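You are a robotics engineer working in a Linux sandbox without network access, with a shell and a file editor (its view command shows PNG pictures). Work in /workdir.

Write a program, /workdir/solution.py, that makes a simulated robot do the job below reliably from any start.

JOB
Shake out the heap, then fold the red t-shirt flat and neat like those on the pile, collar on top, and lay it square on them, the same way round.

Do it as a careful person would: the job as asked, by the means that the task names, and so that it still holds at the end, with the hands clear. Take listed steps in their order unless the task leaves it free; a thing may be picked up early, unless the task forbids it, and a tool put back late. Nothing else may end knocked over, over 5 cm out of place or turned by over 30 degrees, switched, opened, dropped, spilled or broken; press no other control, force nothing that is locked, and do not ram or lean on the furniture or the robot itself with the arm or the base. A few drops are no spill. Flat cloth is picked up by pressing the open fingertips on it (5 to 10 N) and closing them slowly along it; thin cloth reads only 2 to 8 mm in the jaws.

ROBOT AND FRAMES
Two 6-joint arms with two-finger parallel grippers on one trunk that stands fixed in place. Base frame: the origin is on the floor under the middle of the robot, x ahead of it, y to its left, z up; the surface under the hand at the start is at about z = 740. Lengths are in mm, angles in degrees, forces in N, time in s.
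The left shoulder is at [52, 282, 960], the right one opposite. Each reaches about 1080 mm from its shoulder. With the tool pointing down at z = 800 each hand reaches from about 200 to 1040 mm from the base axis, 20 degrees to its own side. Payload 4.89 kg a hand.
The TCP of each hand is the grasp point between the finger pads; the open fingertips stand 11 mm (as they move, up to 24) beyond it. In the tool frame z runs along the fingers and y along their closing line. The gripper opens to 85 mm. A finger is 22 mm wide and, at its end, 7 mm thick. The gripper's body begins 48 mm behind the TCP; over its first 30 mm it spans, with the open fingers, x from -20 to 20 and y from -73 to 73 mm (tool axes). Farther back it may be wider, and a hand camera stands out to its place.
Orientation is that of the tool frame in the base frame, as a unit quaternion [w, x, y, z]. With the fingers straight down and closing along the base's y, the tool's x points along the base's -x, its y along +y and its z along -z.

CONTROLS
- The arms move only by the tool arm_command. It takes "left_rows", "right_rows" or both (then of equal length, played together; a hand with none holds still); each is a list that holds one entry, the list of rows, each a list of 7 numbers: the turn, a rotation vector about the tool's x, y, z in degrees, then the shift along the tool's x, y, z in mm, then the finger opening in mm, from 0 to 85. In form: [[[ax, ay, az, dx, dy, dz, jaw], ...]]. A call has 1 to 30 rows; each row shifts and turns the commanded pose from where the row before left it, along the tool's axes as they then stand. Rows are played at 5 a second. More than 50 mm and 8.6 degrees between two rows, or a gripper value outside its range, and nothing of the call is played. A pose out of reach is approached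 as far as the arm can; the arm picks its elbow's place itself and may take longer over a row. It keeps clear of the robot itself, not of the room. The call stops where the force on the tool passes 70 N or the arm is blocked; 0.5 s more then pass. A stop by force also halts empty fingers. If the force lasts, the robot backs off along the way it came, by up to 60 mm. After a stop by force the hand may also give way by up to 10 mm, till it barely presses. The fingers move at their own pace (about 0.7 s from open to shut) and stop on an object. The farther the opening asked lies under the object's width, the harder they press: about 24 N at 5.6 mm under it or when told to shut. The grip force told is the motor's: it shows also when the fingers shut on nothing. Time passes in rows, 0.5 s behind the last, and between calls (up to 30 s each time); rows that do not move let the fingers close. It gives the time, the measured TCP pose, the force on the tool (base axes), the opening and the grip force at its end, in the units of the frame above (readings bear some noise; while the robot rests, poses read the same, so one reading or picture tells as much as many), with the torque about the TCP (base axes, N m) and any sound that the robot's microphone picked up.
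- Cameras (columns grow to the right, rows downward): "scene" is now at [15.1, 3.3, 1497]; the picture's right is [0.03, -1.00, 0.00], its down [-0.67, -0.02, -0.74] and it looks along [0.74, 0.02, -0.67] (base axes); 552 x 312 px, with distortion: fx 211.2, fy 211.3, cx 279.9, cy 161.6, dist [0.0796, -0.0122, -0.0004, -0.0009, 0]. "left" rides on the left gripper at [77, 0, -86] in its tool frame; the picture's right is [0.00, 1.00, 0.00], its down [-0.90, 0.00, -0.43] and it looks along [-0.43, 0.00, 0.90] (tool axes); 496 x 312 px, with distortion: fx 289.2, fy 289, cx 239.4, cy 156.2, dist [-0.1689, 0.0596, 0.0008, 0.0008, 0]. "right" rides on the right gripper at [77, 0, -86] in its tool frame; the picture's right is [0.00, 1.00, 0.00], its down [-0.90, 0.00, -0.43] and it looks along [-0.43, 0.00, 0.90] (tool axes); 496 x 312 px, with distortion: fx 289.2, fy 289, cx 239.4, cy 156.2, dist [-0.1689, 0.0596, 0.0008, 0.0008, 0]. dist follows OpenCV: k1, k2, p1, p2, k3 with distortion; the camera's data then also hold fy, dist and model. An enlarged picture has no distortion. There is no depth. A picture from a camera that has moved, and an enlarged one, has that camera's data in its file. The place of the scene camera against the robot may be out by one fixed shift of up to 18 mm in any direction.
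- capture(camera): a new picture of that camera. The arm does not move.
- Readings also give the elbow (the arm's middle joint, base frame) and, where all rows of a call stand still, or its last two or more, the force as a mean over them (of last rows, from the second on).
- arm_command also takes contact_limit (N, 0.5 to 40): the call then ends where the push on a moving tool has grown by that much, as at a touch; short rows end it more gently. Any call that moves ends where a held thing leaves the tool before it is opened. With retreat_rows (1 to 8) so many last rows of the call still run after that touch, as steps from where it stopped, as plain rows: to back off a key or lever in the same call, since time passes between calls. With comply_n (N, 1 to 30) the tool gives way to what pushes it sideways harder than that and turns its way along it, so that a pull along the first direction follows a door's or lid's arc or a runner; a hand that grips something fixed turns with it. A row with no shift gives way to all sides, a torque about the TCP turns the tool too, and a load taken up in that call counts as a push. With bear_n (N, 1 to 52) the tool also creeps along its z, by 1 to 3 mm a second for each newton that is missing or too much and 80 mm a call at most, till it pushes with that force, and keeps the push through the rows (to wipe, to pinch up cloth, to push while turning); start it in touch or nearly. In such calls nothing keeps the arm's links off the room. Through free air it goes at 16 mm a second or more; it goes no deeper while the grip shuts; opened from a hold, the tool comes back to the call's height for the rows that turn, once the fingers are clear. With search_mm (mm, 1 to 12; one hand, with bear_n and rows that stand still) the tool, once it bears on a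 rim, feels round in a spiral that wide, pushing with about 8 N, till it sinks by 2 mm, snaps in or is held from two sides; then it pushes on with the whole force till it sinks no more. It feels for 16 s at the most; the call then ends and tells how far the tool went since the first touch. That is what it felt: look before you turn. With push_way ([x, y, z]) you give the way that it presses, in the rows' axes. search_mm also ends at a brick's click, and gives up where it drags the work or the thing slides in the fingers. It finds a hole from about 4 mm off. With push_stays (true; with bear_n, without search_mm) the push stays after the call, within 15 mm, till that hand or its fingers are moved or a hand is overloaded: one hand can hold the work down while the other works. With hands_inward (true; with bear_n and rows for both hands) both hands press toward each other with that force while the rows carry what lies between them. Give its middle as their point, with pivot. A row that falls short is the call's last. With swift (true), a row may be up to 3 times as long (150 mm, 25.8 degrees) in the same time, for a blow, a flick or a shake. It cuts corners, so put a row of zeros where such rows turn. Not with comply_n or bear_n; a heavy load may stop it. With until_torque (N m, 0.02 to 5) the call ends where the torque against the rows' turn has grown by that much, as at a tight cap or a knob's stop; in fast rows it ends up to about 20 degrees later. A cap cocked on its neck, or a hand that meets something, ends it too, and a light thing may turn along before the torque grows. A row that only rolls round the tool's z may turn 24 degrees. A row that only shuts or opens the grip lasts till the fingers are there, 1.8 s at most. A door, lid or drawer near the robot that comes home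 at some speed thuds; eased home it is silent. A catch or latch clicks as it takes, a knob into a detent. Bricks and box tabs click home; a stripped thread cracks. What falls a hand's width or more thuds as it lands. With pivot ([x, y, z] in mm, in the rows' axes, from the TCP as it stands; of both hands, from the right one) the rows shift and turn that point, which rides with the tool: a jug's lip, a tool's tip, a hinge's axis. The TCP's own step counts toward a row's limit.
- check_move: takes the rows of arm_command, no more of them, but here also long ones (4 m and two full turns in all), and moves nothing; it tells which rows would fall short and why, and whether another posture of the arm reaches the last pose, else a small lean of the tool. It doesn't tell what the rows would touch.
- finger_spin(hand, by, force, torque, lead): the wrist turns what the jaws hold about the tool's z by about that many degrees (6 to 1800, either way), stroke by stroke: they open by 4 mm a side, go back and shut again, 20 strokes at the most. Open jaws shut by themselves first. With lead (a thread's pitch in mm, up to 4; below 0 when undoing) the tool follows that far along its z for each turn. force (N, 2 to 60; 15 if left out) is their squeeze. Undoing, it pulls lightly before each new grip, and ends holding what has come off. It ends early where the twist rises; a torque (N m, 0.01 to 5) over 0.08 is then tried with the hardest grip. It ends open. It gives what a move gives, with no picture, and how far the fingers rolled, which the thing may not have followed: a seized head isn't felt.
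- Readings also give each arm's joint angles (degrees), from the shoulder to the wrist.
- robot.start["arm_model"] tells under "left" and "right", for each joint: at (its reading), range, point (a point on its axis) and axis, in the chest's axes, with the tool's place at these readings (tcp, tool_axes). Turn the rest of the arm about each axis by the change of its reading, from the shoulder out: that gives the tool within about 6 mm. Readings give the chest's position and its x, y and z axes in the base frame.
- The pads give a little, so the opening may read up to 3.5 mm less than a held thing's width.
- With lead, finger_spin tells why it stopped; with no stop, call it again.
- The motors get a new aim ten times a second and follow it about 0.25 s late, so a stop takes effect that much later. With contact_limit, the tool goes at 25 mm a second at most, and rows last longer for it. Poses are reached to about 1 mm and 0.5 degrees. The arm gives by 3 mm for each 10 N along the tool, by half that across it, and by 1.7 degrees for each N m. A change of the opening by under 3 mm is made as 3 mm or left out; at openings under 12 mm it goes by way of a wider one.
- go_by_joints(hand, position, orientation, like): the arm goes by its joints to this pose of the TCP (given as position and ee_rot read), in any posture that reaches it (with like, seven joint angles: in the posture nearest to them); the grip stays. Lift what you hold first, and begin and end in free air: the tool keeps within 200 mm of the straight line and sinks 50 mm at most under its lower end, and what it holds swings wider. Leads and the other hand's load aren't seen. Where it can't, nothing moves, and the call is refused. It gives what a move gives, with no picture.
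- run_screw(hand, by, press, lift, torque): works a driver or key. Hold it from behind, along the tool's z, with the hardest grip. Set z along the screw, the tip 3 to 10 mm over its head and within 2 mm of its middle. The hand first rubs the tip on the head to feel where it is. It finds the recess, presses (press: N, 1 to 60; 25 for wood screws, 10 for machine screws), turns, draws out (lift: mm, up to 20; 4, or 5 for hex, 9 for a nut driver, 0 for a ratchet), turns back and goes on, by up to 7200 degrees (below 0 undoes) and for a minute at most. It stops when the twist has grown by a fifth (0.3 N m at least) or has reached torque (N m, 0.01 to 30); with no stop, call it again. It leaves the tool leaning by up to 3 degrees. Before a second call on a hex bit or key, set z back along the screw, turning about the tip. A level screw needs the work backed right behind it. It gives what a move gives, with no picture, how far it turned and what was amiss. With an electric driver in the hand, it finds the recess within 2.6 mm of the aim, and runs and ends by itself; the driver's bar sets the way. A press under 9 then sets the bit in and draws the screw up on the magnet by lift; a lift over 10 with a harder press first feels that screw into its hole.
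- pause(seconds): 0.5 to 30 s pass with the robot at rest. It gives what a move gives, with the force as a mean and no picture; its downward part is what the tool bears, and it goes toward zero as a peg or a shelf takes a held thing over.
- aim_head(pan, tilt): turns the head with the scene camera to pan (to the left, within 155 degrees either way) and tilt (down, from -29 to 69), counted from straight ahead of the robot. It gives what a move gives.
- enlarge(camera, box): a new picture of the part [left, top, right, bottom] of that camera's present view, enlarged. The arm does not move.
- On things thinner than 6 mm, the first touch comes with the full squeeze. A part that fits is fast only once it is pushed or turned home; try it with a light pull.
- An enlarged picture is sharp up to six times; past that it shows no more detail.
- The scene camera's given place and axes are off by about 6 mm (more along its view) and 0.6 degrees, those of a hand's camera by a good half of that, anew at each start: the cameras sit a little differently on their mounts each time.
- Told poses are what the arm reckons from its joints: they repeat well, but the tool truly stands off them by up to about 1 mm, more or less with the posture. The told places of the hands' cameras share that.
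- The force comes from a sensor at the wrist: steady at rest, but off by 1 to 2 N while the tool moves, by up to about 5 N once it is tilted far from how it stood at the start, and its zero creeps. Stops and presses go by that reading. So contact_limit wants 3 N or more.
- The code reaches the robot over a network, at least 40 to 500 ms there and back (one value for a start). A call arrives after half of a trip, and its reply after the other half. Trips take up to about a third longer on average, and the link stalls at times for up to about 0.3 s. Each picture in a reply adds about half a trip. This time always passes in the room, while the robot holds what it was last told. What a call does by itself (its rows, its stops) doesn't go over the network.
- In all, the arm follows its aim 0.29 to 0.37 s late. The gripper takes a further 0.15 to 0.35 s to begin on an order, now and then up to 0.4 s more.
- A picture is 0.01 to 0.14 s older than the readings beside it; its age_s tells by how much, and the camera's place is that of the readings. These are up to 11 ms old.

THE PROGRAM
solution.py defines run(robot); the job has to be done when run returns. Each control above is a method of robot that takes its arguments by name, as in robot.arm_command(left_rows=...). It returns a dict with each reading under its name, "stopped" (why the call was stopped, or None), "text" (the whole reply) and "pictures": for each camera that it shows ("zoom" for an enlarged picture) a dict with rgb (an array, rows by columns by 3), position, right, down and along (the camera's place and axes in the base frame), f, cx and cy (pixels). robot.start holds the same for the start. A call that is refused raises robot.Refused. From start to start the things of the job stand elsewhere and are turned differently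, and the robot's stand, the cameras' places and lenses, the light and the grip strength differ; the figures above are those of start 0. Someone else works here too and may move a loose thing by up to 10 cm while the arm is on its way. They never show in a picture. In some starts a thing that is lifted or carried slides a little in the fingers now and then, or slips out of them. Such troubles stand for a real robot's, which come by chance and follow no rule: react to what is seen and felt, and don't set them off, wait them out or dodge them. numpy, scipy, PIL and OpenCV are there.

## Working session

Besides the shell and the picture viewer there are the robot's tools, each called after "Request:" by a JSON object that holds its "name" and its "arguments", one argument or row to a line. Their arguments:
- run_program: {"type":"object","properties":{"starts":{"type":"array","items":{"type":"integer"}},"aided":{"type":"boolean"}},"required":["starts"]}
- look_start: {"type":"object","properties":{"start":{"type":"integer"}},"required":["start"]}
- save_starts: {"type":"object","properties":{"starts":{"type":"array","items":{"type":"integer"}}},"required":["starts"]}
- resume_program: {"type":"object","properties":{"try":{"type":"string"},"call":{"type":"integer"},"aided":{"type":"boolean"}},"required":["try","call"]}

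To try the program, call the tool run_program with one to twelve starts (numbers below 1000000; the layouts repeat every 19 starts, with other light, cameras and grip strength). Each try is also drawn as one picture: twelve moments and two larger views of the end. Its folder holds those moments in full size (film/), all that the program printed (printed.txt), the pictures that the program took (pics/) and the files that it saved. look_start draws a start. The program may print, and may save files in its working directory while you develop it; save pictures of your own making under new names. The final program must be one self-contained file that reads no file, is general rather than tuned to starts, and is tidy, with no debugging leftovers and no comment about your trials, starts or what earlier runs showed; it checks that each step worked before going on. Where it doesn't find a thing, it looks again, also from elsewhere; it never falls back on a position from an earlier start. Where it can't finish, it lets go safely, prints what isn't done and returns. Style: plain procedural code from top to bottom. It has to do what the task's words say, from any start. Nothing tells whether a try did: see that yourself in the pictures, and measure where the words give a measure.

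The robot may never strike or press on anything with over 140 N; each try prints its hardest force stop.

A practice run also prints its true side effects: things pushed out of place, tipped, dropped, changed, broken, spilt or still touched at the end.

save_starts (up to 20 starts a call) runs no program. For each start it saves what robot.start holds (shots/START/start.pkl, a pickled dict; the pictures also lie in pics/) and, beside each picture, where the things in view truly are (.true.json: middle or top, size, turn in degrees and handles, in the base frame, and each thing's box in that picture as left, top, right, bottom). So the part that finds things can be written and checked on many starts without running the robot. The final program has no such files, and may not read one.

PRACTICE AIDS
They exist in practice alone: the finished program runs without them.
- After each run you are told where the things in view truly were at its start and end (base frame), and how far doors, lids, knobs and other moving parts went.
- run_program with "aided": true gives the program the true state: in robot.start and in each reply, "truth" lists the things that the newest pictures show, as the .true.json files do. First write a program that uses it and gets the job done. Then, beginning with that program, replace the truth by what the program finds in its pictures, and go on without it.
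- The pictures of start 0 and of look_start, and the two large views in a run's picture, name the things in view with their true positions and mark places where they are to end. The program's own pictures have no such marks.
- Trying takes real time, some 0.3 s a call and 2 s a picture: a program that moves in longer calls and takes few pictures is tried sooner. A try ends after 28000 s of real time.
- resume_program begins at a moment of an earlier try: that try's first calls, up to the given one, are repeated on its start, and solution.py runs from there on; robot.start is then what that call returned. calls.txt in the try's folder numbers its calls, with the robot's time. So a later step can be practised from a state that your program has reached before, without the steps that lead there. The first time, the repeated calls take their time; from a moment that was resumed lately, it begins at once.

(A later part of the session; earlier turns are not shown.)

```bash
cd /workdir && ls && wc -l src/*.py && cat src/a_motion.py
```

```text
build.py
dev.py
dry.py
endv.py
ev.sh
exp.sh
fake.py
ks.py
last.py
lg.sh
lib0.py
old
pics
runs
sh.py
shots
shv.py
solution.py
src
start0
v
  277 src/a_motion.py
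  167 src/b_vision.py
  283 src/c_unfold.py
  228 src/d_fold.py
   33 src/dbg.py
   75 src/e_exp.py
   13 src/t_look.py
 1076 total
"""Shakes out the red t-shirt, folds it and lays it on the pile.

Places are in the table's frame: its origin is the near left corner of the top, its axes are the
base's. A hand's pose is [x, y, z, yaw, lean x, lean y, jaw]: the point where the shut fingertips
meet, the turn about the vertical, the way and angle by which the fingers lean, and the opening.
"""
import cv2
import numpy as np
from scipy.spatial.transform import Rotation

HANDS = ("left", "right")
SIDE = {"left": 1.0, "right": -1.0}
UP = np.array([0.0, 0.0, 1.0])
TABLE_HEIGHT = 740.0
TIP = 24.0

# What stands round the table, as boxes: low corner, high corner, distance to keep.
ROOM = [
    ((0, -1400, -40), (596, 0, 0), 6),  # table top
    ((596, -2000, -800), (900, 10, 1500), 20),  # wall
    ((296, -1400, 605), (596, 5, 900), 25),  # shelf
    ((314, -900, 565), (351, -85, 605), 20),  # lamp
    ((466, -70, 500), (596, -46, 605), 10),  # left bracket
    ((466, -670, 500), (596, -645, 605), 10),  # right bracket
    ((574, -235, 410), (596, -145, 495), 15),  # light switch
    ((484, 10, -800), (900, 1000, 1500), 25),  # door and its frame
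    ((411, 103, 250), (486, 161, 310), 25),  # door knob
]
# The hand as balls in the tool frame (x, y, z, radius), and the radii of the arm's balls.
HAND_BALLS = np.array([
    [0, 48, -63, 25], [0, -48, -63, 25], [0, 0, -90, 40], [0, 0, -140, 42], [0, 0, -190, 42],
    [0, 0, -262, 44], [77, 0, -90, 27], [-52, 0, -115, 27]], float)
RADII = np.r_[HAND_BALLS[:, 3], [44, 44, 44, 46, 44, 44, 46, 58, 58]]
ARM_GAPS = np.float32(np.r_[RADII, 62, 54, 54, 54] + np.r_[[6] * 3, [16] * 3, 6, 6, [16] * 13])
TILTS = np.array([(x, y) for x in range(-72, 73, 9) for y in range(-72, 73, 9)
                  if np.hypot(x, y) <= 72], float)

world = {}


class Setback(Exception):
    """A step didn't work; the hands let go and the program looks again."""


# ---------------------------------------------------------------- geometry

def unit(angle):
    return np.array([np.cos(np.radians(angle)), np.sin(np.radians(angle))])


def bearing(way):
    return np.degrees(np.arctan2(way[1], way[0]))


def wrap(angle):
    return (angle + 180) % 360 - 180


def length(vectors):
    return np.linalg.norm(vectors, axis=-1)


def into(frame, points):
    """How far the points lie along the frame's heading and to the left of it."""
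    return (points - frame["middle"]) @ unit(frame["heading"]), (points - frame["middle"]) @ unit(frame["heading"] + 90)


def out_of(frame, along, side):
    return frame["middle"] + along * unit(frame["heading"]) + side * unit(frame["heading"] + 90)


def orientation(poses):
    poses = np.reshape(poses, (-1, 7))
    zero = np.zeros(len(poses))
    tilt = Rotation.from_rotvec(np.c_[poses[:, 5], -poses[:, 4], zero], degrees=True)
    turn = Rotation.from_rotvec(np.c_[zero, zero, poses[:, 3]], degrees=True)
    return tilt * turn * Rotation.from_quat([0, 1, 0, 0])


def pose_of(hand):
    w, x, y, z = world["reading"][hand + "_ee_rot"]
    axes = Rotation.from_quat([x, y, z, w])
    along = axes.apply(UP)
    lean = unit(bearing(along)) * np.degrees(np.arccos(np.clip(-along[2], -1, 1)))
    upright = Rotation.from_rotvec([-lean[1], lean[0], 0], degrees=True) * axes
    tip = world["reading"][hand + "_position"] + along * TIP - world["corner"]
    return np.r_[tip, bearing(upright.apply([-1, 0, 0])), lean, world["jaw"][hand]]


def changed(pose, at=None, by=None, yaw=None, lean=None, jaw=None):
    pose = pose.copy()
    if at is not None:
        pose[:len(at)] = at
    if by is not None:
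        pose[:len(by)] += by
    if yaw is not None:
        pose[3] = yaw
    if lean is not None:
        pose[4:6] = lean
    if jaw is not None:
        pose[6] = jaw
    return pose


def shoulder(hand):
    return np.array([60.0, 420.0 * SIDE[hand], 960.0]) - world["corner"]


def arm_shape(hand, poses):
    """The middles of the balls that cover hand and arm, and by how much each pose is out of reach."""
    flat = np.reshape(poses, (-1, 7))
    axes = orientation(flat).as_matrix()
    along = axes[:, :, 2]
    tcp = flat[:, :3] - TIP * along
    wrist = tcp - 242 * along
    base = shoulder(hand)
    span = length((wrist - base)[:, :2])
    pan = np.arctan2(*(wrist - base).T[1::-1]) + SIDE[hand] * np.arcsin(133 / np.maximum(span, 134))
    ahead = np.c_[np.cos(pan), np.sin(pan), 0 * pan]
    aside = np.cross(UP, ahead)
    link = np.cross(along, aside)
    bend = np.maximum(length(link), 1e-6)
    link /= bend[:, None]
    knuckle = wrist - 100 * link
    cuff = knuckle + SIDE[hand] * 133 * aside
    out, rise = ((cuff - base) * ahead).sum(1), (cuff - base)[:, 2]
    stretch = np.hypot(out, rise)
    lift = np.arctan2(rise, out) + np.arccos(np.clip((26961 + stretch ** 2) / (850 * stretch), -1, 1))
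    elbow = base + 425 * (np.cos(lift)[:, None] * ahead + np.sin(lift)[:, None] * UP)
    roll = np.degrees(np.arccos(np.clip(-(axes[:, :, 0] * link).sum(1), -1, 1)))
    short = np.max([stretch - 795, 170 - stretch, 120 - out, 150 * (0.45 - bend), 3 * (roll - 165),
                    3 * (-SIDE[hand] * np.degrees(pan) - 66)], 0)
    arm = [wrist, knuckle, (knuckle + cuff) / 2] + [cuff + (elbow - cuff) * t for t in (0, 0.2, 0.45, 0.7, 1)]
    arm += [base + (elbow - base) * t - SIDE[hand] * offset * aside
            for t, offset in ((1, 147), (0, 158), (0.22, 138), (0.45, 138), (0.7, 138))]
    balls = np.concatenate([tcp[:, None] + np.einsum("nij,bj->nbi", axes, HAND_BALLS[:, :3]),
                            np.stack(arm, 1)], 1).astype(np.float32)
    shape = np.shape(poses)[:-1]
    return balls.reshape(shape + (-1, 3)), short.reshape(shape)


def trouble(hand, poses, other=None):
    """By how many mm each pose is out of reach or too near to the room, its own shoulder or the other arm."""
    balls, worst = arm_shape(hand, poses)
    own = length(balls[..., 4:9, None, :] - balls[..., None, 17:20, :]).min(-1)
    worst = np.maximum(worst, (RADII[4:9] + 105 - own).max(-1))
    outer = balls[..., :len(RADII), :]
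    lowest, highest = outer.reshape(-1, 3).min(0) - 90, outer.reshape(-1, 3).max(0) + 90
    for low, high, keep in world["boxes"]:
        if (lowest < high).all() and (highest > low).all():
            gaps = length(outer - np.clip(outer, np.float32(low), np.float32(high)))
            worst = np.maximum(worst, (RADII + keep - gaps).max(-1))
    if other is not None:
        others = arm_shape("right" if hand == "left" else "left", other)[0]
        squares = ((balls ** 2).sum(-1)[..., None] + (others ** 2).sum(-1)[..., None, :]
                   - 2 * balls @ np.swapaxes(others, -1, -2))
        gaps = (np.sqrt(np.maximum(squares, 0)) - ARM_GAPS).min(-1)
        worst = np.maximum(worst, (ARM_GAPS - gaps).max(-1))
    return np.maximum(worst, 0)


def lean_clear(hand, path, other, count):
    """Picks a lean at so many places of the path, keeping trouble, leans and their changes small."""
    knots = np.unique(np.linspace(0, len(path) - 1, count).round().astype(int))
    tries = np.repeat(path[knots, None], len(TILTS), 1)
    tries[..., 4:6] += TILTS
    bad = trouble(hand, tries, other[knots, None])
    away = (length(TILTS) / 30) ** 2
    cost = away + 3 * (bad > 0) + (bad / 3) ** 2
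    cost[-1] += 4 * away
    jump = 0.5 * (length(TILTS[:, None] - TILTS) / 9) ** 2
    total, links = np.where(away == 0, 0, np.inf), []
    for row, apart in zip(cost[1:], np.diff(knots)):
        sums = total + jump / apart
        links.append(sums.argmin(1))
        total = sums.min(1) + row
    picks = [total.argmin()]
    for link in links[::-1]:
        picks.insert(0, link[picks[0]])
    path = path.copy()
    for axis in (0, 1):
        path[:, 4 + axis] += np.interp(np.arange(len(path)), knots, TILTS[picks, axis])
    return path


def clear_path(hand, path, other):
    """The same way for the fingertips, with the hand leaning aside where the arm needs that."""
    if not trouble(hand, path[1:], other[1:]).any():
        return path
    smooth = lean_clear(hand, path, other, max(10, len(path) // 2))
    return smooth if trouble(hand, smooth[1:], other[1:]).max() < 6 else lean_clear(hand, path, other, len(path))


# ---------------------------------------------------------------- motion

def ask(control, **arguments):
    try:
        return getattr(world["robot"], control)(**arguments)
    except world["robot"].Refused as refusal:
        raise Setback("the robot refused a call: %s" % refusal)


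def command(**arguments):
    world["reading"] = reading = ask("arm_command", **arguments)
    note(reading)  #D
    return reading


def turns_and_shifts(path):
    axes = orientation(path)
    tcp = path[:, :3] - TIP * axes.apply(UP)
    return (axes[:-1].inv() * axes[1:]).as_rotvec(degrees=True), axes[:-1].inv().apply(np.diff(tcp, axis=0))


def rows_needed(path, step):
    turns, shifts = turns_and_shifts(path)
    return np.ceil(np.maximum(length(turns) / (step / 6), length(shifts) / step) - 1e-6).clip(1).astype(int)


def divided(path, counts):
    parts = [np.linspace(a, b, n + 1)[1:] for a, b, n in zip(path, path[1:], counts)]
    return np.concatenate([path[:1]] + parts)


def move(*legs, step=48.0, **options):
    """Moves through the legs. A leg tells for each hand what changes; it may set "rows" or "step"."""
    hands = [hand for hand in HANDS if any(hand in leg for leg in legs)]
    paths = {hand: [pose_of(hand)] for hand in HANDS}
    counts = []
    for leg in legs:
        for hand in HANDS:
            paths[hand].append(changed(paths[hand][-1], **leg.get(hand, {})))
        counts.append(max([leg.get("rows", 1)] + [
            rows_needed(np.array(paths[hand][-2:]), leg.get("step", step))[0] for hand in hands]))
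    paths = {hand: divided(np.array(paths[hand]), counts) for hand in HANDS}
    if world["boxes"]:
        pairs = [(hand, other) for hand in hands for other in HANDS if other != hand]
        for hand, other in pairs:
            paths[hand] = clear_path(hand, paths[hand], paths[other])
        for hand, other in pairs:
            bad = trouble(hand, paths[hand], paths[other])
            tight(hand, paths[hand], bad)  #D
            if bad.max() > max(15, bad[0] + 3):
                raise Setback("no clear way for the %s hand" % hand)
    if max(leg.get("step", step) for leg in legs) > 50:
        options["swift"] = True
    limit = 148 if options.get("swift") else 49
    counts = np.max([rows_needed(paths[hand], limit) for hand in hands], 0)
    rows = {}
    for hand in hands:
        path = divided(paths[hand], counts)
        rows[hand] = np.c_[(*turns_and_shifts(path), path[1:, 6].clip(0, 85))]
    for first in range(0, counts.sum(), 30):
        reading = command(**{hand + "_rows": [rows[hand][first:first + 30].tolist()] for hand in hands}, **options)
        for hand in hands:
            world["jaw"][hand] = rows[hand][first:first + 30][-1, 6]
        if reading["stopped"]:
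            if "contact_limit" in options:
                break
            raise Setback("the arm was stopped: %s" % reading["stopped"])
    if not {"contact_limit", "bear_n"} & set(options):
        for hand in hands:
            if length((pose_of(hand) - paths[hand][-1])[:3]) > 18:
                raise Setback("the %s hand didn't get to its place" % hand)


def each(hands, **change):
    return {hand: change for hand in hands}


def right_to(at, z, **change):
    return {"right": dict(at=[*at, z], **change)}


def gap(hand):
    return world["reading"][hand + "_finger_gap"]
```

```bash
cd /workdir && cat src/b_vision.py
```

```text
# ---------------------------------------------------------------- seeing

CELL = 2.0
PILE_TOP = 44.0
PACKET_TOP = 62.0
TABLE_GRID = np.stack(np.meshgrid(np.arange(-60, 620, CELL), np.arange(-1150, 60, CELL), indexing="ij"), -1)


def take_picture(camera, box=None):
    if box is None:
        reply = ask("capture", camera=camera)
    else:
        reply = ask("enlarge", camera=camera, box=[int(side) for side in box])
    picture = dict(reply["pictures"][camera if box is None else "zoom"])
    picture["position"] = picture["position"] - world["corner"]
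    seen(reply, picture)  #D
    return picture


def project(picture, places, z):
    offset = np.concatenate([places, np.full(np.shape(places)[:-1] + (1,), z)], -1) - picture["position"]
    depth = np.maximum(offset @ picture["along"], 1e-3)
    x, y = offset @ picture["right"] / depth, offset @ picture["down"] / depth
    k1, k2, p1, p2, _ = picture.get("dist", np.zeros(5))
    square = np.minimum(x * x + y * y, 2.0)
    gain = 1 + k1 * square + k2 * square ** 2
    x, y = (x * gain + 2 * p1 * x * y + p2 * (square + 2 * x * x),
            y * gain + 2 * p2 * x * y + p1 * (square + 2 * y * y))
    return np.stack([picture["f"] * x + picture["cx"], picture.get("fy", picture["f"]) * y + picture["cy"]], -1)


def top_view(picture, grid, z=3.0):
    """The logarithm of the colour at each place of the grid; black where the picture doesn't reach."""
    pixels = project(picture, grid, z).clip(-9, 9999).astype(np.float32)
    colour = cv2.GaussianBlur(picture["rgb"].astype(np.float32), (0, 0), 0.7)
    return np.log(cv2.remap(colour, pixels[..., 0], pixels[..., 1], cv2.INTER_LINEAR) + 6)


def patch(middle, heading, along, across, cell=CELL):
    """A grid round the middle; its first index runs along the heading, its second to the left."""
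    a, b = np.meshgrid(np.arange(-along, along + 0.1, cell), np.arange(-across, across + 0.1, cell), indexing="ij")
    return middle + a[..., None] * unit(heading) + b[..., None] * unit(heading + 90)


def largest(mask):
    mask = cv2.morphologyEx(mask.astype(np.uint8), cv2.MORPH_OPEN, np.ones((3, 3), np.uint8))
    outlines = cv2.findContours(mask, cv2.RETR_EXTERNAL, cv2.CHAIN_APPROX_NONE)[0]
    filled = np.zeros_like(mask)
    if outlines:
        cv2.drawContours(filled, [max(outlines, key=cv2.contourArea)], 0, 1, -1)
    return filled > 0


def red(view):
    """Splits red from the rest at a level that follows the picture's colour cast."""
    redness = view[..., 0] - view[..., 1]
    values = redness[(view[..., 0] > 4.2) & (redness > -0.1)]
    level = 0.52
    for _ in range(3):
        if min((values > level).sum(), (values < level).sum()) > 50:
            level = max(0.4, (np.median(values[values > level]) + np.median(values[values < level])) / 2)
    return (redness > level) & (view[..., 0] > 3.4)


def blue(view):
    return (view[..., 2] - view[..., 0] > 0.3) & (view[..., 2] > 4.0)


def outline_of(mask, grid=TABLE_GRID):
    if mask.sum() < 1000:
        raise Setback("the shirt isn't where it was expected")
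    outline = max(cv2.findContours(mask.astype(np.uint8), cv2.RETR_EXTERNAL, cv2.CHAIN_APPROX_NONE)[0], key=len)
    return grid[outline[:, 0, 1], outline[:, 0, 0]]


def table_corner(picture):
    """Where the warm, bright top ends toward the robot and to the left, or None."""
    xs, ys = np.arange(150, 620, CELL), np.arange(-450, 330, CELL)
    view = top_view(picture, np.stack(np.meshgrid(xs, ys, indexing="ij"), -1), 0.0)
    warmth = np.where(view[..., 0] > 2, view[..., 0] - view[..., 2] + 0.3 * view.mean(-1).clip(4.5, None), np.nan)
    rise = np.nan_to_num(cv2.filter2D(warmth, -1, np.array([[-1.0]] * 5 + [[0.0]] + [[1.0]] * 5) / 5))
    fall = np.nan_to_num(cv2.filter2D(warmth, -1, np.array([[1.0] * 5 + [0.0] + [-1.0] * 5]) / 5))
    fronts = np.median(rise[:150, 60:140], 1)
    near = fronts.argmax()
    sides = np.median(fall[near + 10:near + 80, 100:], 0)
    if min(fronts.max(), sides.max()) < 0.1:
        return None
    return np.array([xs[near], ys[sides.argmax() + 100], TABLE_HEIGHT])


def find_table():
    world.update(corner=TABLE_HEIGHT * UP, boxes=[])
    move({"left": dict(at=[400, max(pose_of("left")[1], 250)]),
          "right": dict(at=[380, min(pose_of("right")[1], -120)])}, step=70)
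    for y in (-120, -240, -20):
        move({"right": dict(at=[350, y, 500], yaw=0, lean=[-8, 0], jaw=85)}, step=70)
        corner = table_corner(take_picture("right"))
        if corner is not None:
            chest = (np.array([-200, -520, 0]) - corner, np.array([120, 520, 950]) - corner, 0)
            world.update(corner=corner, boxes=ROOM + [chest])
            log("corner", corner)  #D
            return
    raise Setback("the table's edges weren't found")


def left_aside():
    return dict(at=[430 - world["corner"][0], min(330 - world["corner"][1], 120), 230], lean=[0, 0], jaw=85)


def look_at_table(y=-235):
    """Takes the hands out of the way and gives the picture and the shirt's shape on TABLE_GRID."""
    left, right = pose_of("left"), pose_of("right")
    legs = [{"left": left_aside(), "right": dict(at=[150, y, 500], yaw=0, lean=[-12, 0], jaw=85)}]
    if min(left[2], right[2]) < 150 or right[0] > 200:
        legs.insert(0, {"left": dict(at=[min(left[0], 250), min(left[1] + 80, 120), max(left[2], 170)]),
                        "right": dict(at=[min(right[0], 180), right[1], max(right[2], 220)], yaw=right[3] * 0.6)})
    move(*legs, step=85)
    picture = take_picture("right")
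    return picture, largest(red(top_view(picture, TABLE_GRID)))


def find_shirt():
    for y in (-235, -620, -900):
        picture, shirt = look_at_table(y)
        if shirt.sum() > 1000 and abs(TABLE_GRID[shirt][:, 1].mean() - y) < 270:
            return picture, shirt
    raise Setback("the red shirt isn't seen on the table")


def rectangle_of(outline):
    """Middle, heading of the longer side, length and width of a folded shirt; its collar's notch gives the way round."""
    middle, sides, angle = cv2.minAreaRect(outline.astype(np.float32))
    middle, heading = np.array(middle), angle + 90 * (sides[1] > sides[0])
    for _ in range(2):
        along, across = (outline - middle) @ unit(heading), (outline - middle) @ unit(heading + 90)
        edges = [np.polyfit(along[near], across[near], 1)
                 for near in ((np.abs(along) < 75) & (across * side > 40) for side in (1, -1))]
        slope, shift = np.mean(edges, 0)
        middle = middle + shift * unit(heading + 90) + (along.max() + along.min()) / 2 * unit(heading)
        heading += np.degrees(np.arctan(slope))
    notches = [(along * end).max() - np.median((along * end)[(np.abs(across) < 18) & (along * end > 0)]) for end in (1, -1)]
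    return dict(middle=middle, heading=wrap(heading + 180 * (notches[1] > notches[0])),
                length=np.ptp(along), width=edges[0][1] - edges[1][1])


def look_at_pile(middle):
    """Takes a picture from the near side of the place, with the place in its middle."""
    lean = np.degrees(np.arctan2(middle[0] - 120, 400)) - 25
    move({"right": dict(at=[190, middle[1], 330], yaw=0, lean=[lean, 0], jaw=85)}, step=80)
    return take_picture("right")


def find_pile(guess=None):
    """The top shirt of the pile, looked for along the table and then from close by."""
    for place in ([] if guess is None else [guess]) + [np.array([290.0, y]) for y in (-680, -880, -480)]:
        for _ in range(3):
            grid = patch(place, 0, 280, 300)
            top = largest(blue(top_view(look_at_pile(place), grid, PILE_TOP)))
            if top.sum() < 2000:
                break
            middle = grid[top].mean(0)
            if length(middle - place) < 45 and top.sum() > 7000:
                return rectangle_of(outline_of(top, grid))
            place = middle
    raise Setback("the pile wasn't found")
```

```bash
cd /workdir && cat src/c_unfold.py
```

```text
# ---------------------------------------------------------------- taking and letting go

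def spot(at, across=0.0, slack=90, jaw=40.0, height=5.0, closing=2, settling=3):
    """Where to pinch, the way along which the jaws close, and by how much that way may differ."""
    return dict(at=np.asarray(at, float), across=across, slack=slack, jaw=jaw, height=height,
                closing=closing, settling=settling)


def pinch_pose(hand, where, other=None):
    """The most upright pose in reach that has both fingertips on the cloth, and how awkward it is."""
    turn, flip, lean = (a.ravel() for a in np.meshgrid(
        np.arange(-where["slack"], where["slack"] + 1, 15), (-90, 90), np.arange(-36, 37, 6)))
    yaw = wrap(where["across"] + turn + flip)
    sunk = np.interp(where["jaw"], [20, 40, 60, 85], [0, 2, 5.6, 13])
    poses = np.zeros((len(yaw), 7))
    poses[:, :2] = where["at"] + (unit(yaw) * sunk * np.sin(np.radians(lean))).T
    poses[:, 2] = where["height"] + 11 * np.abs(np.sin(np.radians(lean))) - sunk * np.cos(np.radians(lean))
    poses[:, 3], poses[:, 4:6], poses[:, 6] = yaw, (unit(yaw) * lean).T, where["jaw"]
    bad = trouble(hand, poses, other) + 0.3 * trouble(hand, poses + [0, 0, 80, 0, 0, 0, 0])
    cost = bad + (lean / 20) ** 2 + ((yaw + 40 * SIDE[hand]) / 70) ** 2 + (turn / (where["slack"] + 1)) ** 4
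    return poses[cost.argmin()], cost.min()


def shift_between(before, now, where):
    """How far the cloth round this place lies, in the new picture, from where the old one showed it."""
    old = red(top_view(before, patch(where["at"], 0, 90, 90), where["height"]))[23:-23, 23:-23]
    view = top_view(now, patch(where["at"], 0, 74, 74), where["height"])
    new = red(view)
    clear = new | blue(view) | (view[..., 0] > 4.4)
    wrong = (cv2.matchTemplate(np.float32(new), np.float32(~old), cv2.TM_CCORR)
             + cv2.matchTemplate(np.float32(clear & ~new), np.float32(old), cv2.TM_CCORR)) / old.size
    shifts = patch(np.zeros(2), 0, 30, 30)
    best = np.unravel_index((wrong + 0.02 * (length(shifts) / 15) ** 2).argmin(), wrong.shape)
    log("  shift", shifts[best], round(float(wrong[best]), 3))  #D
    if wrong[best] > 0.2 or length(shifts[best]) > 27:
        raise Setback("the shirt has moved")
    return shifts[best]


def pinch(picture, spots):
    """Goes over the spots, looks again from there, presses the open fingertips on and closes them."""
    poses = {}
    for hand in sorted(spots, reverse=True):
        poses[hand] = pinch_pose(hand, spots[hand], poses.get("right"))[0]
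    lowered, over = {}, {}
    for hand, pose in poses.items():
        now = pose_of(hand)
        lowered[hand] = dict(at=[min(now[0], 190), (now[1] + pose[1]) / 2, min(now[2], 240)], yaw=(now[3] + pose[3]) / 2)
        over[hand] = dict(at=pose[:3] + 80 * UP, yaw=pose[3], lean=pose[4:6], jaw=85)
    move(lowered, over, step=85)
    tag("hover")  #D
    for hand, where in spots.items():
        poses[hand][:2] += shift_between(picture, take_picture(hand), where)
    move({hand: dict(at=pose[:3] + 25 * UP, lean=pose[4:6], jaw=pose[6]) for hand, pose in poses.items()},
         {hand: dict(at=pose[:3]) for hand, pose in poses.items()})
    settling, closing = (max(where[rows] for where in spots.values()) for rows in ("settling", "closing"))
    move(dict(each(spots), rows=settling), dict(each(spots, jaw=0), rows=closing), bear_n=7)
    tell("pinched")  #D
    check_hold(spots)


def check_hold(hands):
    for hand in hands:
        if gap(hand) < 0.7:
            raise Setback("the %s hand holds no cloth" % hand)


def let_go(ways, jaw=40):
    """Opens the hands and draws each off the cloth along its way, then up."""
    tell("laid")  #D
    move(each(ways, jaw=jaw), {hand: dict(by=[*(22 * way), 14]) for hand, way in ways.items()},
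         {hand: dict(by=[*(10 * way), 60]) for hand, way in ways.items()})


def attempt(*legs):
    try:
        move(*legs)
    except Setback as setback:
        log("  attempt", setback)  #D
        return False
    return True


def recover():
    """Lowers whatever is still held onto the table, lets go and lifts the hands off it."""
    poses = {hand: pose_of(hand) for hand in HANDS}
    holding = [hand for hand in HANDS if poses[hand][6] < 10 and gap(hand) > 0.7]
    if any(poses[hand][2] > 100 for hand in holding):
        shift = np.clip([200, -250] - np.mean([poses[hand][:2] for hand in holding], 0), -600, 600)
        attempt(each(holding, by=shift), {hand: dict(at=[*(poses[hand][:2] + shift), 40], lean=[0, 0]) for hand in holding})
    for hand in HANDS:
        if poses[hand][6] < 80:
            attempt({hand: dict(jaw=60)})
        if pose_of(hand)[2] < 120:
            attempt({hand: dict(by=[0, 20 * SIDE[hand], 100])})


# ---------------------------------------------------------------- shaking out

# The shirt's upper edge: distances from its middle, and depths below the collar's points.
NECKLINE = ([0, 18, 40, 47, 56, 90], [8, 7, 0, 0, 8, 21])


def near_pile(points):
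    along, side = into(world["pile"], points)
    return (np.abs(along) < 145) & (np.abs(side) < 125)


def tip_spot(shirt, tip):
    """A spot a little inside a tip of the outline, with room for both fingertips on the cloth."""
    points = TABLE_GRID[shirt]
    inward = points[length(points - tip) < 50].mean(0) - tip
    room = CELL * cv2.distanceTransform(shirt.astype(np.uint8), cv2.DIST_L2, 5)[shirt]
    away = length(points - tip - 20 * inward / length(inward))
    at = np.clip(points[(away + 10 * (14 - room).clip(0)).argmin()], [14, -1100], [560, -14])
    return spot(at, height=PACKET_TOP, settling=20) if near_pile(at) else spot(at)


def bounce(hands):
    move(each(hands, by=[0, 0, 60]), each(hands, by=[0, 0, -95]), each(hands, by=[0, 0, 95]),
         each(hands, by=[0, 0, -60]), dict(each(hands), rows=1), step=140)
    check_hold(hands)


def draw_out(picture, shirt, way):
    """The right hand takes the tip that points this way, shakes the shirt and draws it out across the table."""
    if near_pile(TABLE_GRID[shirt]).mean() > 0.5:
        shirt = largest(red(top_view(picture, TABLE_GRID, PACKET_TOP)))
    outline = outline_of(shirt)
    pinch(picture, {"right": tip_spot(shirt, outline[(outline @ unit(way)).argmax()])})
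    x, y = pose_of("right")[:2]
    move({"right": dict(by=[0, 0, 40]), "step": 48}, {"right": dict(at=[min(x, 210), y, 190], yaw=20, lean=[0, 0])},
         right_to([150, min(y, -300)], 500), right_to([150, -300], 540), step=70)
    bounce(["right"])
    tell("hung")  #D
    move({"right": dict(at=[70, -460, 510])}, dict(each(["right"]), rows=2), {"right": dict(at=[280, -55, 15], lean=[0, 0])})
    check_hold(["right"])
    let_go({"right": unit(60)})


def hang_and_lay(drop, finish, heading, widest, ease):
    """Hangs the shirt between the hands, shakes it and lays it down toward the robot; the hands end round finish."""
    line = (pose_of("left") - pose_of("right"))[:2]
    yaws = {hand: np.clip(pose_of(hand)[3] + heading + 90 - bearing(line), -125, 125) for hand in HANDS}

    def abreast(middle, z, span, lean=0):
        return {hand: dict(at=[*(middle + SIDE[hand] * span / 2 * unit(heading + 90)), z], yaw=yaws[hand],
                           lean=lean * unit(heading)) for hand in HANDS}

    span, middle = min(length(line), widest) - 10, np.array([160.0, finish[1]])
    move(dict(each(HANDS, by=[0, 0, 45]), step=48), abreast(middle, 200, span, 15), abreast(middle, drop + 55, span, 25), step=70)
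    check_hold(HANDS)
    tell("up")  #D
    move(dict(abreast(middle, drop + 55, widest + 10, 25), step=6), contact_limit=3.5)
    tell("taut")  #D
    span = length((pose_of("left") - pose_of("right"))[:2]) - 10
    lean = 25 + (drop - 250) / 3
    move(abreast(middle, drop + 55, span, 25))
    bounce(HANDS)
    tell("shaken")  #D
    move(abreast(middle + [130, 15], drop + 25, span, 0.8 * lean), abreast(finish + (drop + 12) * unit(heading), drop + 25, span, lean),
         dict(each(HANDS), rows=3), abreast(finish + (drop - 130) * unit(heading), drop - 120, span, lean - 10),
         abreast(finish + 70 * unit(heading), 65, span, 30), dict(abreast(finish, 16, span - ease, 25), step=30))
    check_hold(HANDS)
    let_go({hand: unit(heading + 180) for hand in HANDS})


def hang_by_tips(picture, shirt, tips):
    tips = sorted(tips, key=lambda tip: -tip[1])
    pinch(picture, {hand: tip_spot(shirt, tip) for hand, tip in zip(HANDS, tips)})
    hang_and_lay(315, np.array([75.0, -250.0]), 0, 460, 40)


def find_hem(outline):
    """The end of the outline that is straight, with parallel sides a body's width apart, or None."""
    best, least = None, 24
    for heading in range(-180, 180, 3):
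        along, side = outline @ unit(heading), outline @ unit(heading + 90)
        depth = along.max() - along
        bands = [side[np.abs(depth - middle) < 12] for middle in range(36, 150, 22)]
        if min(map(len, bands)) < 2:
            continue
        left, right = np.array([band.max() for band in bands]), np.array([band.min() for band in bands])
        if not 250 < left[0] - right[0] < 340:
            continue
        hem = np.array([depth[np.abs(side - middle) < 8].min() for middle in np.linspace(left[0] - 28, right[0] + 28, 9)])
        fault = hem.mean() + left.std() + right.std()
        if fault < least:
            corners = [(along.max() - hem[k]) * unit(heading) + edge[0] * unit(heading + 90) for k, edge in ((0, left), (-1, right))]
            best, least = dict(heading=heading, corners=corners, length=np.ptp(along), width=left[0] - right[0], fault=fault), fault
    return best


def hang_by_hem(picture, hem):
    corners = sorted(hem["corners"], key=lambda corner: -corner[1])
    spots = {}
    for hand, corner, other in zip(HANDS, corners, corners[::-1]):
        inward = 16 * (other - corner) / length(other - corner) - 13 * unit(hem["heading"])
        spots[hand] = spot(corner + inward, hem["heading"], slack=0, jaw=30, closing=1)
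    pinch(picture, spots)
    hang_and_lay(425, np.array([72.0, -264.0]), 10, 305, 0)


def find_collar(outline, heading):
    """The middle between the collar's points, and how badly neck and shoulders fit their shape there."""
    along, side = outline @ unit(heading), outline @ unit(heading + 90)
    columns = np.arange(side.min(), side.max(), CELL)
    top = np.where(np.abs(side - columns[:, None]) <= CELL, along, along.min()).max(1)
    offsets = np.arange(-72, 73, 4)
    levels = np.interp(columns[:, None] + offsets, columns, top) + np.interp(np.abs(offsets), *NECKLINE)
    slopes, heights = np.polyfit(offsets, levels.T, 1)
    misfits = np.abs(levels - heights[:, None] - slopes[:, None] * offsets).mean(1)
    best = (misfits + 8 * np.abs(slopes) + 0.1 * (along.max() - heights)).argmin()
    return heights[best] * unit(heading) + columns[best] * unit(heading + 90), misfits[best]


def spread_frame(outline, hem):
    """The frame at the collar of a shirt that lies spread out with its hem toward the robot, or None."""
    if not hem or abs(hem["heading"]) < 145:
        return None
    collar, misfit = find_collar(outline, hem["heading"] + 180)
    way = collar - np.mean(hem["corners"], 0)
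    frame = dict(middle=collar, heading=bearing(way))
    along, side = into(frame, outline)
    shoulders = min((side * sign)[along > -90].max() for sign in (1, -1))
    skew = abs(wrap(frame["heading"] - hem["heading"] - 180))
    log("  spread", collar, "misfit %.1f length %.0f skew %.1f shoulders %.0f width %.0f" % (misfit, length(way), skew, shoulders, hem["width"]))  #D
    return frame if misfit < 3.5 and 412 < length(way) < 470 and skew < 8 and shoulders > 115 else None


def front_seam(picture, frame, z):
    """How far aside the deep arc of the collar's front seam lies, or None where only the back shows."""
    u, v = project(picture, out_of(frame, -40, 0), z)
    half = 100 * picture["f"] / length(picture["position"] - [*frame["middle"], z])
    box = np.clip([u - half, v - half * 0.7, u + half, v + half * 0.7], 0, np.tile(picture["rgb"].shape[1::-1], 2) - 1)
    tag("zoom")  #D
    shade = top_view(take_picture("right", box), patch(frame["middle"], frame["heading"], 100, 80, 1.0), z).mean(-1)
    pickle.dump((frame, z, shade), open("shade%d.pkl" % DEV["n"], "wb"))  #D
    dark = cv2.GaussianBlur(shade, (0, 0), 3.0) - cv2.GaussianBlur(shade, (0, 0), 0.9)
    offsets = np.arange(-30, 31, 2)
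    depth, aside, bend = (a.reshape(-1, 1) for a in np.meshgrid(
        np.arange(42, 92), np.arange(-40, 41, 2), np.arange(0.006, 0.025, 0.003)))
    scores = dark[np.rint(100 - depth + bend * offsets ** 2).astype(int), 80 + aside + offsets].clip(-0.04, 0.04).mean(1)
    log("  seam", round(float(scores.max()), 3), "depth", depth[scores.argmax(), 0], "aside", aside[scores.argmax(), 0])  #D
    return aside[scores.argmax(), 0] if scores.max() > 0.018 else None


def shake_out(way):
    """Regrips the shirt from tip to tip until it lies flat on its front, collar away from the robot."""
    hung, setbacks = False, 0
    for _ in range(14):
        try:
            tag("over")  #D
            picture, shirt = find_shirt()
            outline = outline_of(shirt)
            hem = find_hem(outline)
            frame = spread_frame(outline, hem)
            apart = length(outline[::3, None] - outline[::3])
            ends = outline[::3][list(np.unravel_index(apart.argmax(), apart.shape))]
            tell("look"); log("last", "tips" if hung else None, "area", shirt.sum() * 4, "long", apart.max().round(), "hem", hem and (hem["heading"], round(hem["length"]), round(hem["width"]), round(hem["fault"], 1)))  #D
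            was_hung, hung = hung, False
            if frame and front_seam(picture, frame, 3) is None:
                return picture, outline, frame
            if frame or setbacks > 1 or outline[:, 1].min() < -560:
                draw_out(picture, shirt, way + 100 * setbacks)
            elif hem and (abs(hem["heading"]) < 60 or abs(hem["heading"]) > 145):
                hang_by_hem(picture, hem)
            elif was_hung:
                far, *held = outline[(outline @ unit(np.array([0, 120, -120]))).argmax(0)]
                hang_by_tips(picture, shirt, [far, max(held, key=lambda end: length(end - far))])
                hung = True
            elif apart.max() > 405 and abs(ends[0, 1] - ends[1, 1]) > 220:
                hang_by_tips(picture, shirt, ends)
                hung = True
            else:
                draw_out(picture, shirt, way + 100 * setbacks)
            setbacks, way = 0, -150
        except Setback as setback:
            log("SETBACK", setback)  #D
            setbacks += 1
            recover()
    raise Setback("the shirt couldn't be laid out flat")
```

```bash
cd /workdir && cat src/d_fold.py; cat src/dbg.py
```

```text
# ---------------------------------------------------------------- folding

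def fold_over(shifts, lean):
    """Carries what each hand holds in an arc, by its shift, and lets go there."""
    starts = {hand: pose_of(hand) for hand in shifts}
    legs = []
    for angle in np.radians((40, 75, 110, 145, 180)):
        leg, part = {}, (1 - np.cos(angle)) / 2
        for hand, shift in shifts.items():
            height = 6 + 12 * part + 0.4 * length(shift) * np.sin(angle)
            leg[hand] = dict(at=[*(starts[hand][:2] + part * shift), height],
                             lean=starts[hand][4:6] * (1 - part) - lean * part * shift / length(shift))
        legs.append(leg)
    move(*legs, step=35)
    check_hold(shifts)
    let_go({hand: shift / length(shift) for hand, shift in shifts.items()}, 30)


def try_pinch(picture, spots):
    try:
        pinch(picture, spots)
    except Setback as setback:
        log("SETBACK", setback)  #D
        recover()
        return False
    return True


def look_again(frame):
    """Picture and outline of the partly folded shirt, and its frame as the collar now lies."""
    picture, shirt = look_at_table()
    outline = outline_of(shirt)
    collar, misfit = find_collar(outline, frame["heading"])
    log("  collar moved", collar - frame["middle"], round(misfit, 1))  #D
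    if length(collar - frame["middle"]) > 40:
        raise Setback("the shirt has moved")
    if misfit > 2.2:
        return picture, outline, frame
    return picture, outline, dict(middle=collar, heading=bearing(collar - out_of(frame, -430, 0)))


def fold_sides(picture, outline, frame, width):
    """Folds the hem's corners and then the sleeves onto the back, until a strip of this width is left."""
    for part, sign in (("hem", -1), ("hem", 1), ("sleeve", -1), ("sleeve", 1)):
        for tries in range(4):
            along, out = into(frame, outline)
            out = out * sign
            near = along < along.min() + 45 if part == "hem" else along > -215
            if out[near].max() < width / 2 + 33:
                break
            if tries == 3:
                raise Setback("the %s couldn't be folded in" % part)
            if part == "hem":
                v = along[np.where(out > 0, out - along, -1e9).argmax()] + 16
                u = out[np.abs(along - v - 2) < 10].max() - 8
            else:
                k = np.where(along > -170, out + 0.25 * along, -1e9).argmax()
                v, u = along[k] - 8, out[k] - 10
            while out_of(frame, v, sign * u)[1] > -20:
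                u -= 2
            where = spot(out_of(frame, v, sign * u), frame["heading"] + 90, *((0, 30) if part == "hem" else (30, 36)))
            forward, mirrored = (0, width - u) if part == "hem" else (15, width + 12 - u)
            hand = min(HANDS, key=lambda hand: pinch_pose(hand, where)[1] + 2 * (hand == "left"))
            log("  fold", part, sign, hand, round(u), round(v))  #D
            if try_pinch(picture, {hand: where}):
                fold_over({hand: out_of(frame, v + forward, sign * mirrored) - where["at"]}, 20)
            tag("side")  #D
            picture, outline, frame = look_again(frame)
    return picture, outline, frame


def edges_at(frame, outline, places):
    """How far the outline reaches to the left and to the right at these places along the frame."""
    along, side = into(frame, outline)
    bands = [side[np.abs(along - place) < 8] for place in places]
    if min(map(len, bands)) < 2:
        raise Setback("the shirt is too short")
    return np.array([[band.max(), -band.min()] for band in bands])


def fold_half(picture, outline, frame):
    """Both hands lay the hem onto the shoulders."""
    for _ in range(3):
        edges = edges_at(frame, outline, np.arange(-45, -400, -50))
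        tell("strip"); log("  edges", edges.T.round().tolist())  #D
        along, side = into(frame, outline)
        spots, shifts = {}, {}
        for hand, edge in zip(HANDS, edges[-1]):
            v = along[np.abs(side * SIDE[hand] - edge + 26) < 10].min() + 9
            spots[hand] = spot(out_of(frame, v, SIDE[hand] * (edge - 26)), frame["heading"], 0, 40, 9)
            shifts[hand] = (-v - 36) * unit(frame["heading"])
            log("  half", hand, round(edge), round(v))  #D
        if try_pinch(picture, spots):
            fold_over(shifts, 10)
        tag("half")  #D
        picture, shirt = look_at_table()
        outline = outline_of(largest(red(top_view(picture, TABLE_GRID, 10))))
        if into(frame, outline)[0].min() > -280:
            return outline
    raise Setback("the shirt couldn't be folded in half")


def check_packet(frame, outline, pile, allowed):
    """Compares the folded shirt with those on the pile, before it is carried there."""
    along = into(frame, outline)[0]
    edges = edges_at(frame, outline, np.linspace(along.min() + 30, along.max() - 45, 4))
    faults = [np.abs(edges.sum(1) - pile["width"] - 5).max(), np.ptp(edges[:, 0] - edges[:, 1]) / 2, abs(np.ptp(along) - pile["length"])]
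    tell("halved"); log("  packet", round(along.min()), round(along.max()), edges.T.round().tolist(), "faults", np.round(faults))  #D
    if max(faults) > allowed:
        raise Setback("the folded shirt isn't square or not of the pile's size")


# ---------------------------------------------------------------- onto the pile

def carry_to_pile(frame, pile):
    """Takes the packet by the middle of its fold, turns it over and draws it onto the pile from behind."""
    tag("packet")  #D
    picture, shirt = look_at_table()
    outline = outline_of(largest(red(top_view(picture, TABLE_GRID, 10))))
    along, side = into(frame, outline)
    edges = edges_at(frame, outline, along.min() + np.array([35, 70]))
    middle = (edges[:, 0] - edges[:, 1]).mean() / 2
    fold = along[np.abs(side - middle) < 15].min()
    pinch(picture, {"right": spot(out_of(frame, fold + 12, middle), frame["heading"], 0, 56, 12, 3)})
    start, back = pose_of("right"), -unit(frame["heading"])
    turn = pile["heading"] - frame["heading"] - 180 * np.sign(start[3] - frame["heading"])
    aside, behind = np.array([150, start[1] - 40]), out_of(pile, 160, 0)
    lean = (22, 34)[(START + DEV["round"]) % 2]; log("  variant", lean)  #D
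    legs = [right_to(start[:2] - 10 * back, 60, lean=0.3 * lean * back),
            right_to(start[:2] + 20 * back, 140, lean=0.7 * lean * back), right_to(aside, 235, lean=lean * back)]
    for part in (0.2, 0.4, 0.6, 0.8, 1.0):
        turned = turn * min(1, part / 0.8)
        legs.append(right_to(aside + (behind - aside) * [part ** 2, part], 268, yaw=start[3] + turned,
                             lean=-lean * unit(frame["heading"] + turned)))
    move(*legs, dict(each(["right"]), rows=2), step=40)
    check_hold(["right"])
    end, ahead = 15 - (along.max() - fold) / 2, unit(pile["heading"])
    for last in range(44, 0, -4):
        if DEV["round"] == 0: break  #D
        if not trouble("right", changed(pose_of("right"), at=[*out_of(pile, end - 10, 0), 75], lean=last * ahead)[None]):
            break
    move(right_to(out_of(pile, 170, 0), 215), right_to(out_of(pile, 70, 0), 200), right_to(out_of(pile, end + 80, 0), 150),
         right_to(out_of(pile, end + 25, 0), 95, lean=(lean + last) / 2 * ahead),
         right_to(out_of(pile, end, 0), 70, lean=last * ahead), step=25)
    check_hold(["right"])
    tell("laid")  #D
    move({"right": dict(jaw=55)}, {"right": dict(by=[*(-22 * ahead), 14], lean=0.85 * last * ahead)},
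         {"right": dict(by=[*(-10 * ahead), 60], lean=0.4 * last * ahead)})


def smooth(pile):
    """Sets the shut fingertips on the chest and spreads them."""
    tag("end"); look_at_pile(pile["middle"])  #D
    at = out_of(pile, pile["length"] / 2 - 70, 0)
    move(right_to(at, 130, yaw=pile["heading"], lean=[0, 0], jaw=0), right_to(at, 76), step=70)
    move(dict(each(["right"]), rows=6), dict(each(["right"], jaw=85), rows=5), bear_n=3)
    tell("smoothed")  #D
    move({"right": dict(by=[0, 0, 70])})


def square_up(pile, allowed):
    """Tugs out the edges that lie inside the pile's, then checks edges and collar."""
    places = np.linspace(pile["length"] / 2 - 48, 35 - pile["length"] / 2, 3)
    grid = patch(pile["middle"], pile["heading"], 200, 180)
    tugged = np.zeros((3, 2), bool)
    while True:
        tag("end")  #D
        picture = look_at_pile(pile["middle"])
        outline = outline_of(largest(red(top_view(picture, grid, PACKET_TOP))), grid)
        edges = edges_at(pile, outline, places) - pile["width"] / 2
        along = into(pile, outline)[0]
        ends = np.array([along.max(), -along.min()]) - pile["length"] / 2
        tell("end"); log("  on pile", edges.round().tolist(), ends.round())  #D
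        row, column = np.unravel_index(np.where(tugged, 0, edges).argmin(), edges.shape)
        if edges[row, column] > -13 or tugged[row, column]:
            break
        tugged[row, column] = True
        way = (1 - 2 * column) * unit(pile["heading"] + 90)
        at = out_of(pile, places[row], 0) + (pile["width"] / 2 + edges[row, column] - 6) * way
        try:
            pinch(picture, {"right": spot(at, bearing(way), 0, 36, PACKET_TOP)})
            move({"right": dict(by=[0, 0, 10])}, {"right": dict(by=(-edges[row, column] - 11) * way)}, step=15)
            move({"right": dict(jaw=30)}, {"right": dict(by=[*(6 * way), 50])})
        except Setback as setback:
            log("SETBACK", setback)  #D
            recover()
    along, side = into(pile, grid[blue(top_view(picture, grid, PILE_TOP))])
    if ((np.abs(along) > pile["length"] / 2 + 20) | (np.abs(side) > pile["width"] / 2 + 20)).sum() > 150:
        raise Setback("the pile has moved")
    seam = front_seam(picture, dict(middle=out_of(pile, pile["length"] / 2 + 20, 0), heading=pile["heading"]), PACKET_TOP)
    if seam is None or abs(seam) > allowed:
        raise Setback("the collar doesn't show in the middle on top")
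    if max(np.abs(edges).max(), np.abs(ends).max(), edges.sum(1).max(), abs(ends.sum())) > allowed:
        raise Setback("the shirt doesn't lie square on the pile")


def run(robot):
    world.update(robot=robot, reading=robot.start, jaw={hand: 85.0 for hand in HANDS})
    way = -150
    for allowed in (22, 24, 25, 25, 25):
        allowed = 99; DEV["round"] = DEV.get("round", -1) + 1  #D
        try:
            if "pile" not in world:
                tag("table")  #D
                find_table()
                tag("pile")  #D
                world["pile"] = find_pile()
            picture, outline, frame = fold_sides(*shake_out(way), world["pile"]["width"])
            way = frame["heading"] - 15
            check_packet(frame, fold_half(picture, outline, frame), world["pile"], allowed)
            if START % 4 == 0 and not DEV["round"]: raise Setback("forced")  #D
            tag("pile")  #D
            world["pile"] = pile = find_pile(world["pile"]["middle"])
            log("pile", pile)  #D
            way = pile["heading"] - 15
            carry_to_pile(frame, pile)
            smooth(pile)
            square_up(pile, allowed)
            log("DONE")  #D
            side_view(pile)  #D
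            if DEV["round"] == 0: raise Setback("forced")  #D
            return
        except Setback as setback:
            log("GAVE UP", setback)  #D
            recover()
            if DEV["round"] == 1: break  #D

import os, pickle, time, builtins
START = int(os.getcwd().split("start")[-1].split("_")[0]) if "start" in os.getcwd() else -1
np.set_printoptions(suppress=True, precision=1, linewidth=200)
DEV = {"n": 0, "t0": time.time(), "tag": "x"}
def log(*a):
    with open("log.txt", "a") as f: builtins.print("[%.1f]" % world["reading"]["time_s"], *a, file=f)
def note(r):
    DEV["calls"] = DEV.get("calls", 0) + 1
    if r.get("stopped"): log("stopped:", r["stopped"])
    for l in r["text"].split("\n"):
        if "leant" in l or "short" in l or "sound" in l or "heard" in l: log("  !!", l[:200])
    if "truth" in r: DEV["truth"] = r["truth"]
def tight(hand, path, bad):
    if bad[1:].max() > 4: log("  tight", hand, round(bad[1:].max()), path[1 + bad[1:].argmax()].round())
def seen(reply, picture):
    DEV["calls"] = DEV.get("calls", 0) + 1
    if "truth" in reply: DEV["truth"] = reply["truth"]
    DEV["n"] += 1
    t = [x for x in DEV.get("truth", []) if x["name"].startswith("red")]
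    pickle.dump(dict(picture, truth=t[0] if t else None, corner=world["corner"], time=world["reading"]["time_s"], poses={h: pose_of(h) for h in HANDS}), open("k%02d_%s.pkl" % (DEV["n"], DEV["tag"]), "wb"))
def tag(name): DEV["tag"] = name
def tell(name):
    r = world["reading"]
    log(name, "call", DEV.get("calls"), "real %.0f" % (time.time() - DEV["t0"]), *["%s %s F%s gap %.1f" % (h[0], pose_of(h)[:6].round().astype(int), np.array(r[h + "_force"]), gap(h)) for h in HANDS])
    t = [x for x in DEV.get("truth", []) if x["name"].startswith("red")]
    if t and "own_corners" in t[0]: log("      T", (np.array(t[0]["own_corners"] + [t[0]["neck"]]) - world["corner"]).astype(int).tolist(), t[0].get("lies_open"), t[0]["top_z"] - 740)

def side_view(pile):
    attempt({"right": dict(at=[120, pile["middle"][1] - 330, 250], lean=[0, 0])})
    c = world["corner"]; m = np.r_[pile["middle"], 60] + c - [15, 0, 1497]
    world["robot"].aim_head(pan=float(bearing(m)), tilt=float(np.degrees(np.arctan2(-m[2], length(m[:2])))))
    tag("scene"); take_picture("scene", [276 - 46, 156 - 30, 276 + 46, 156 + 30])
```

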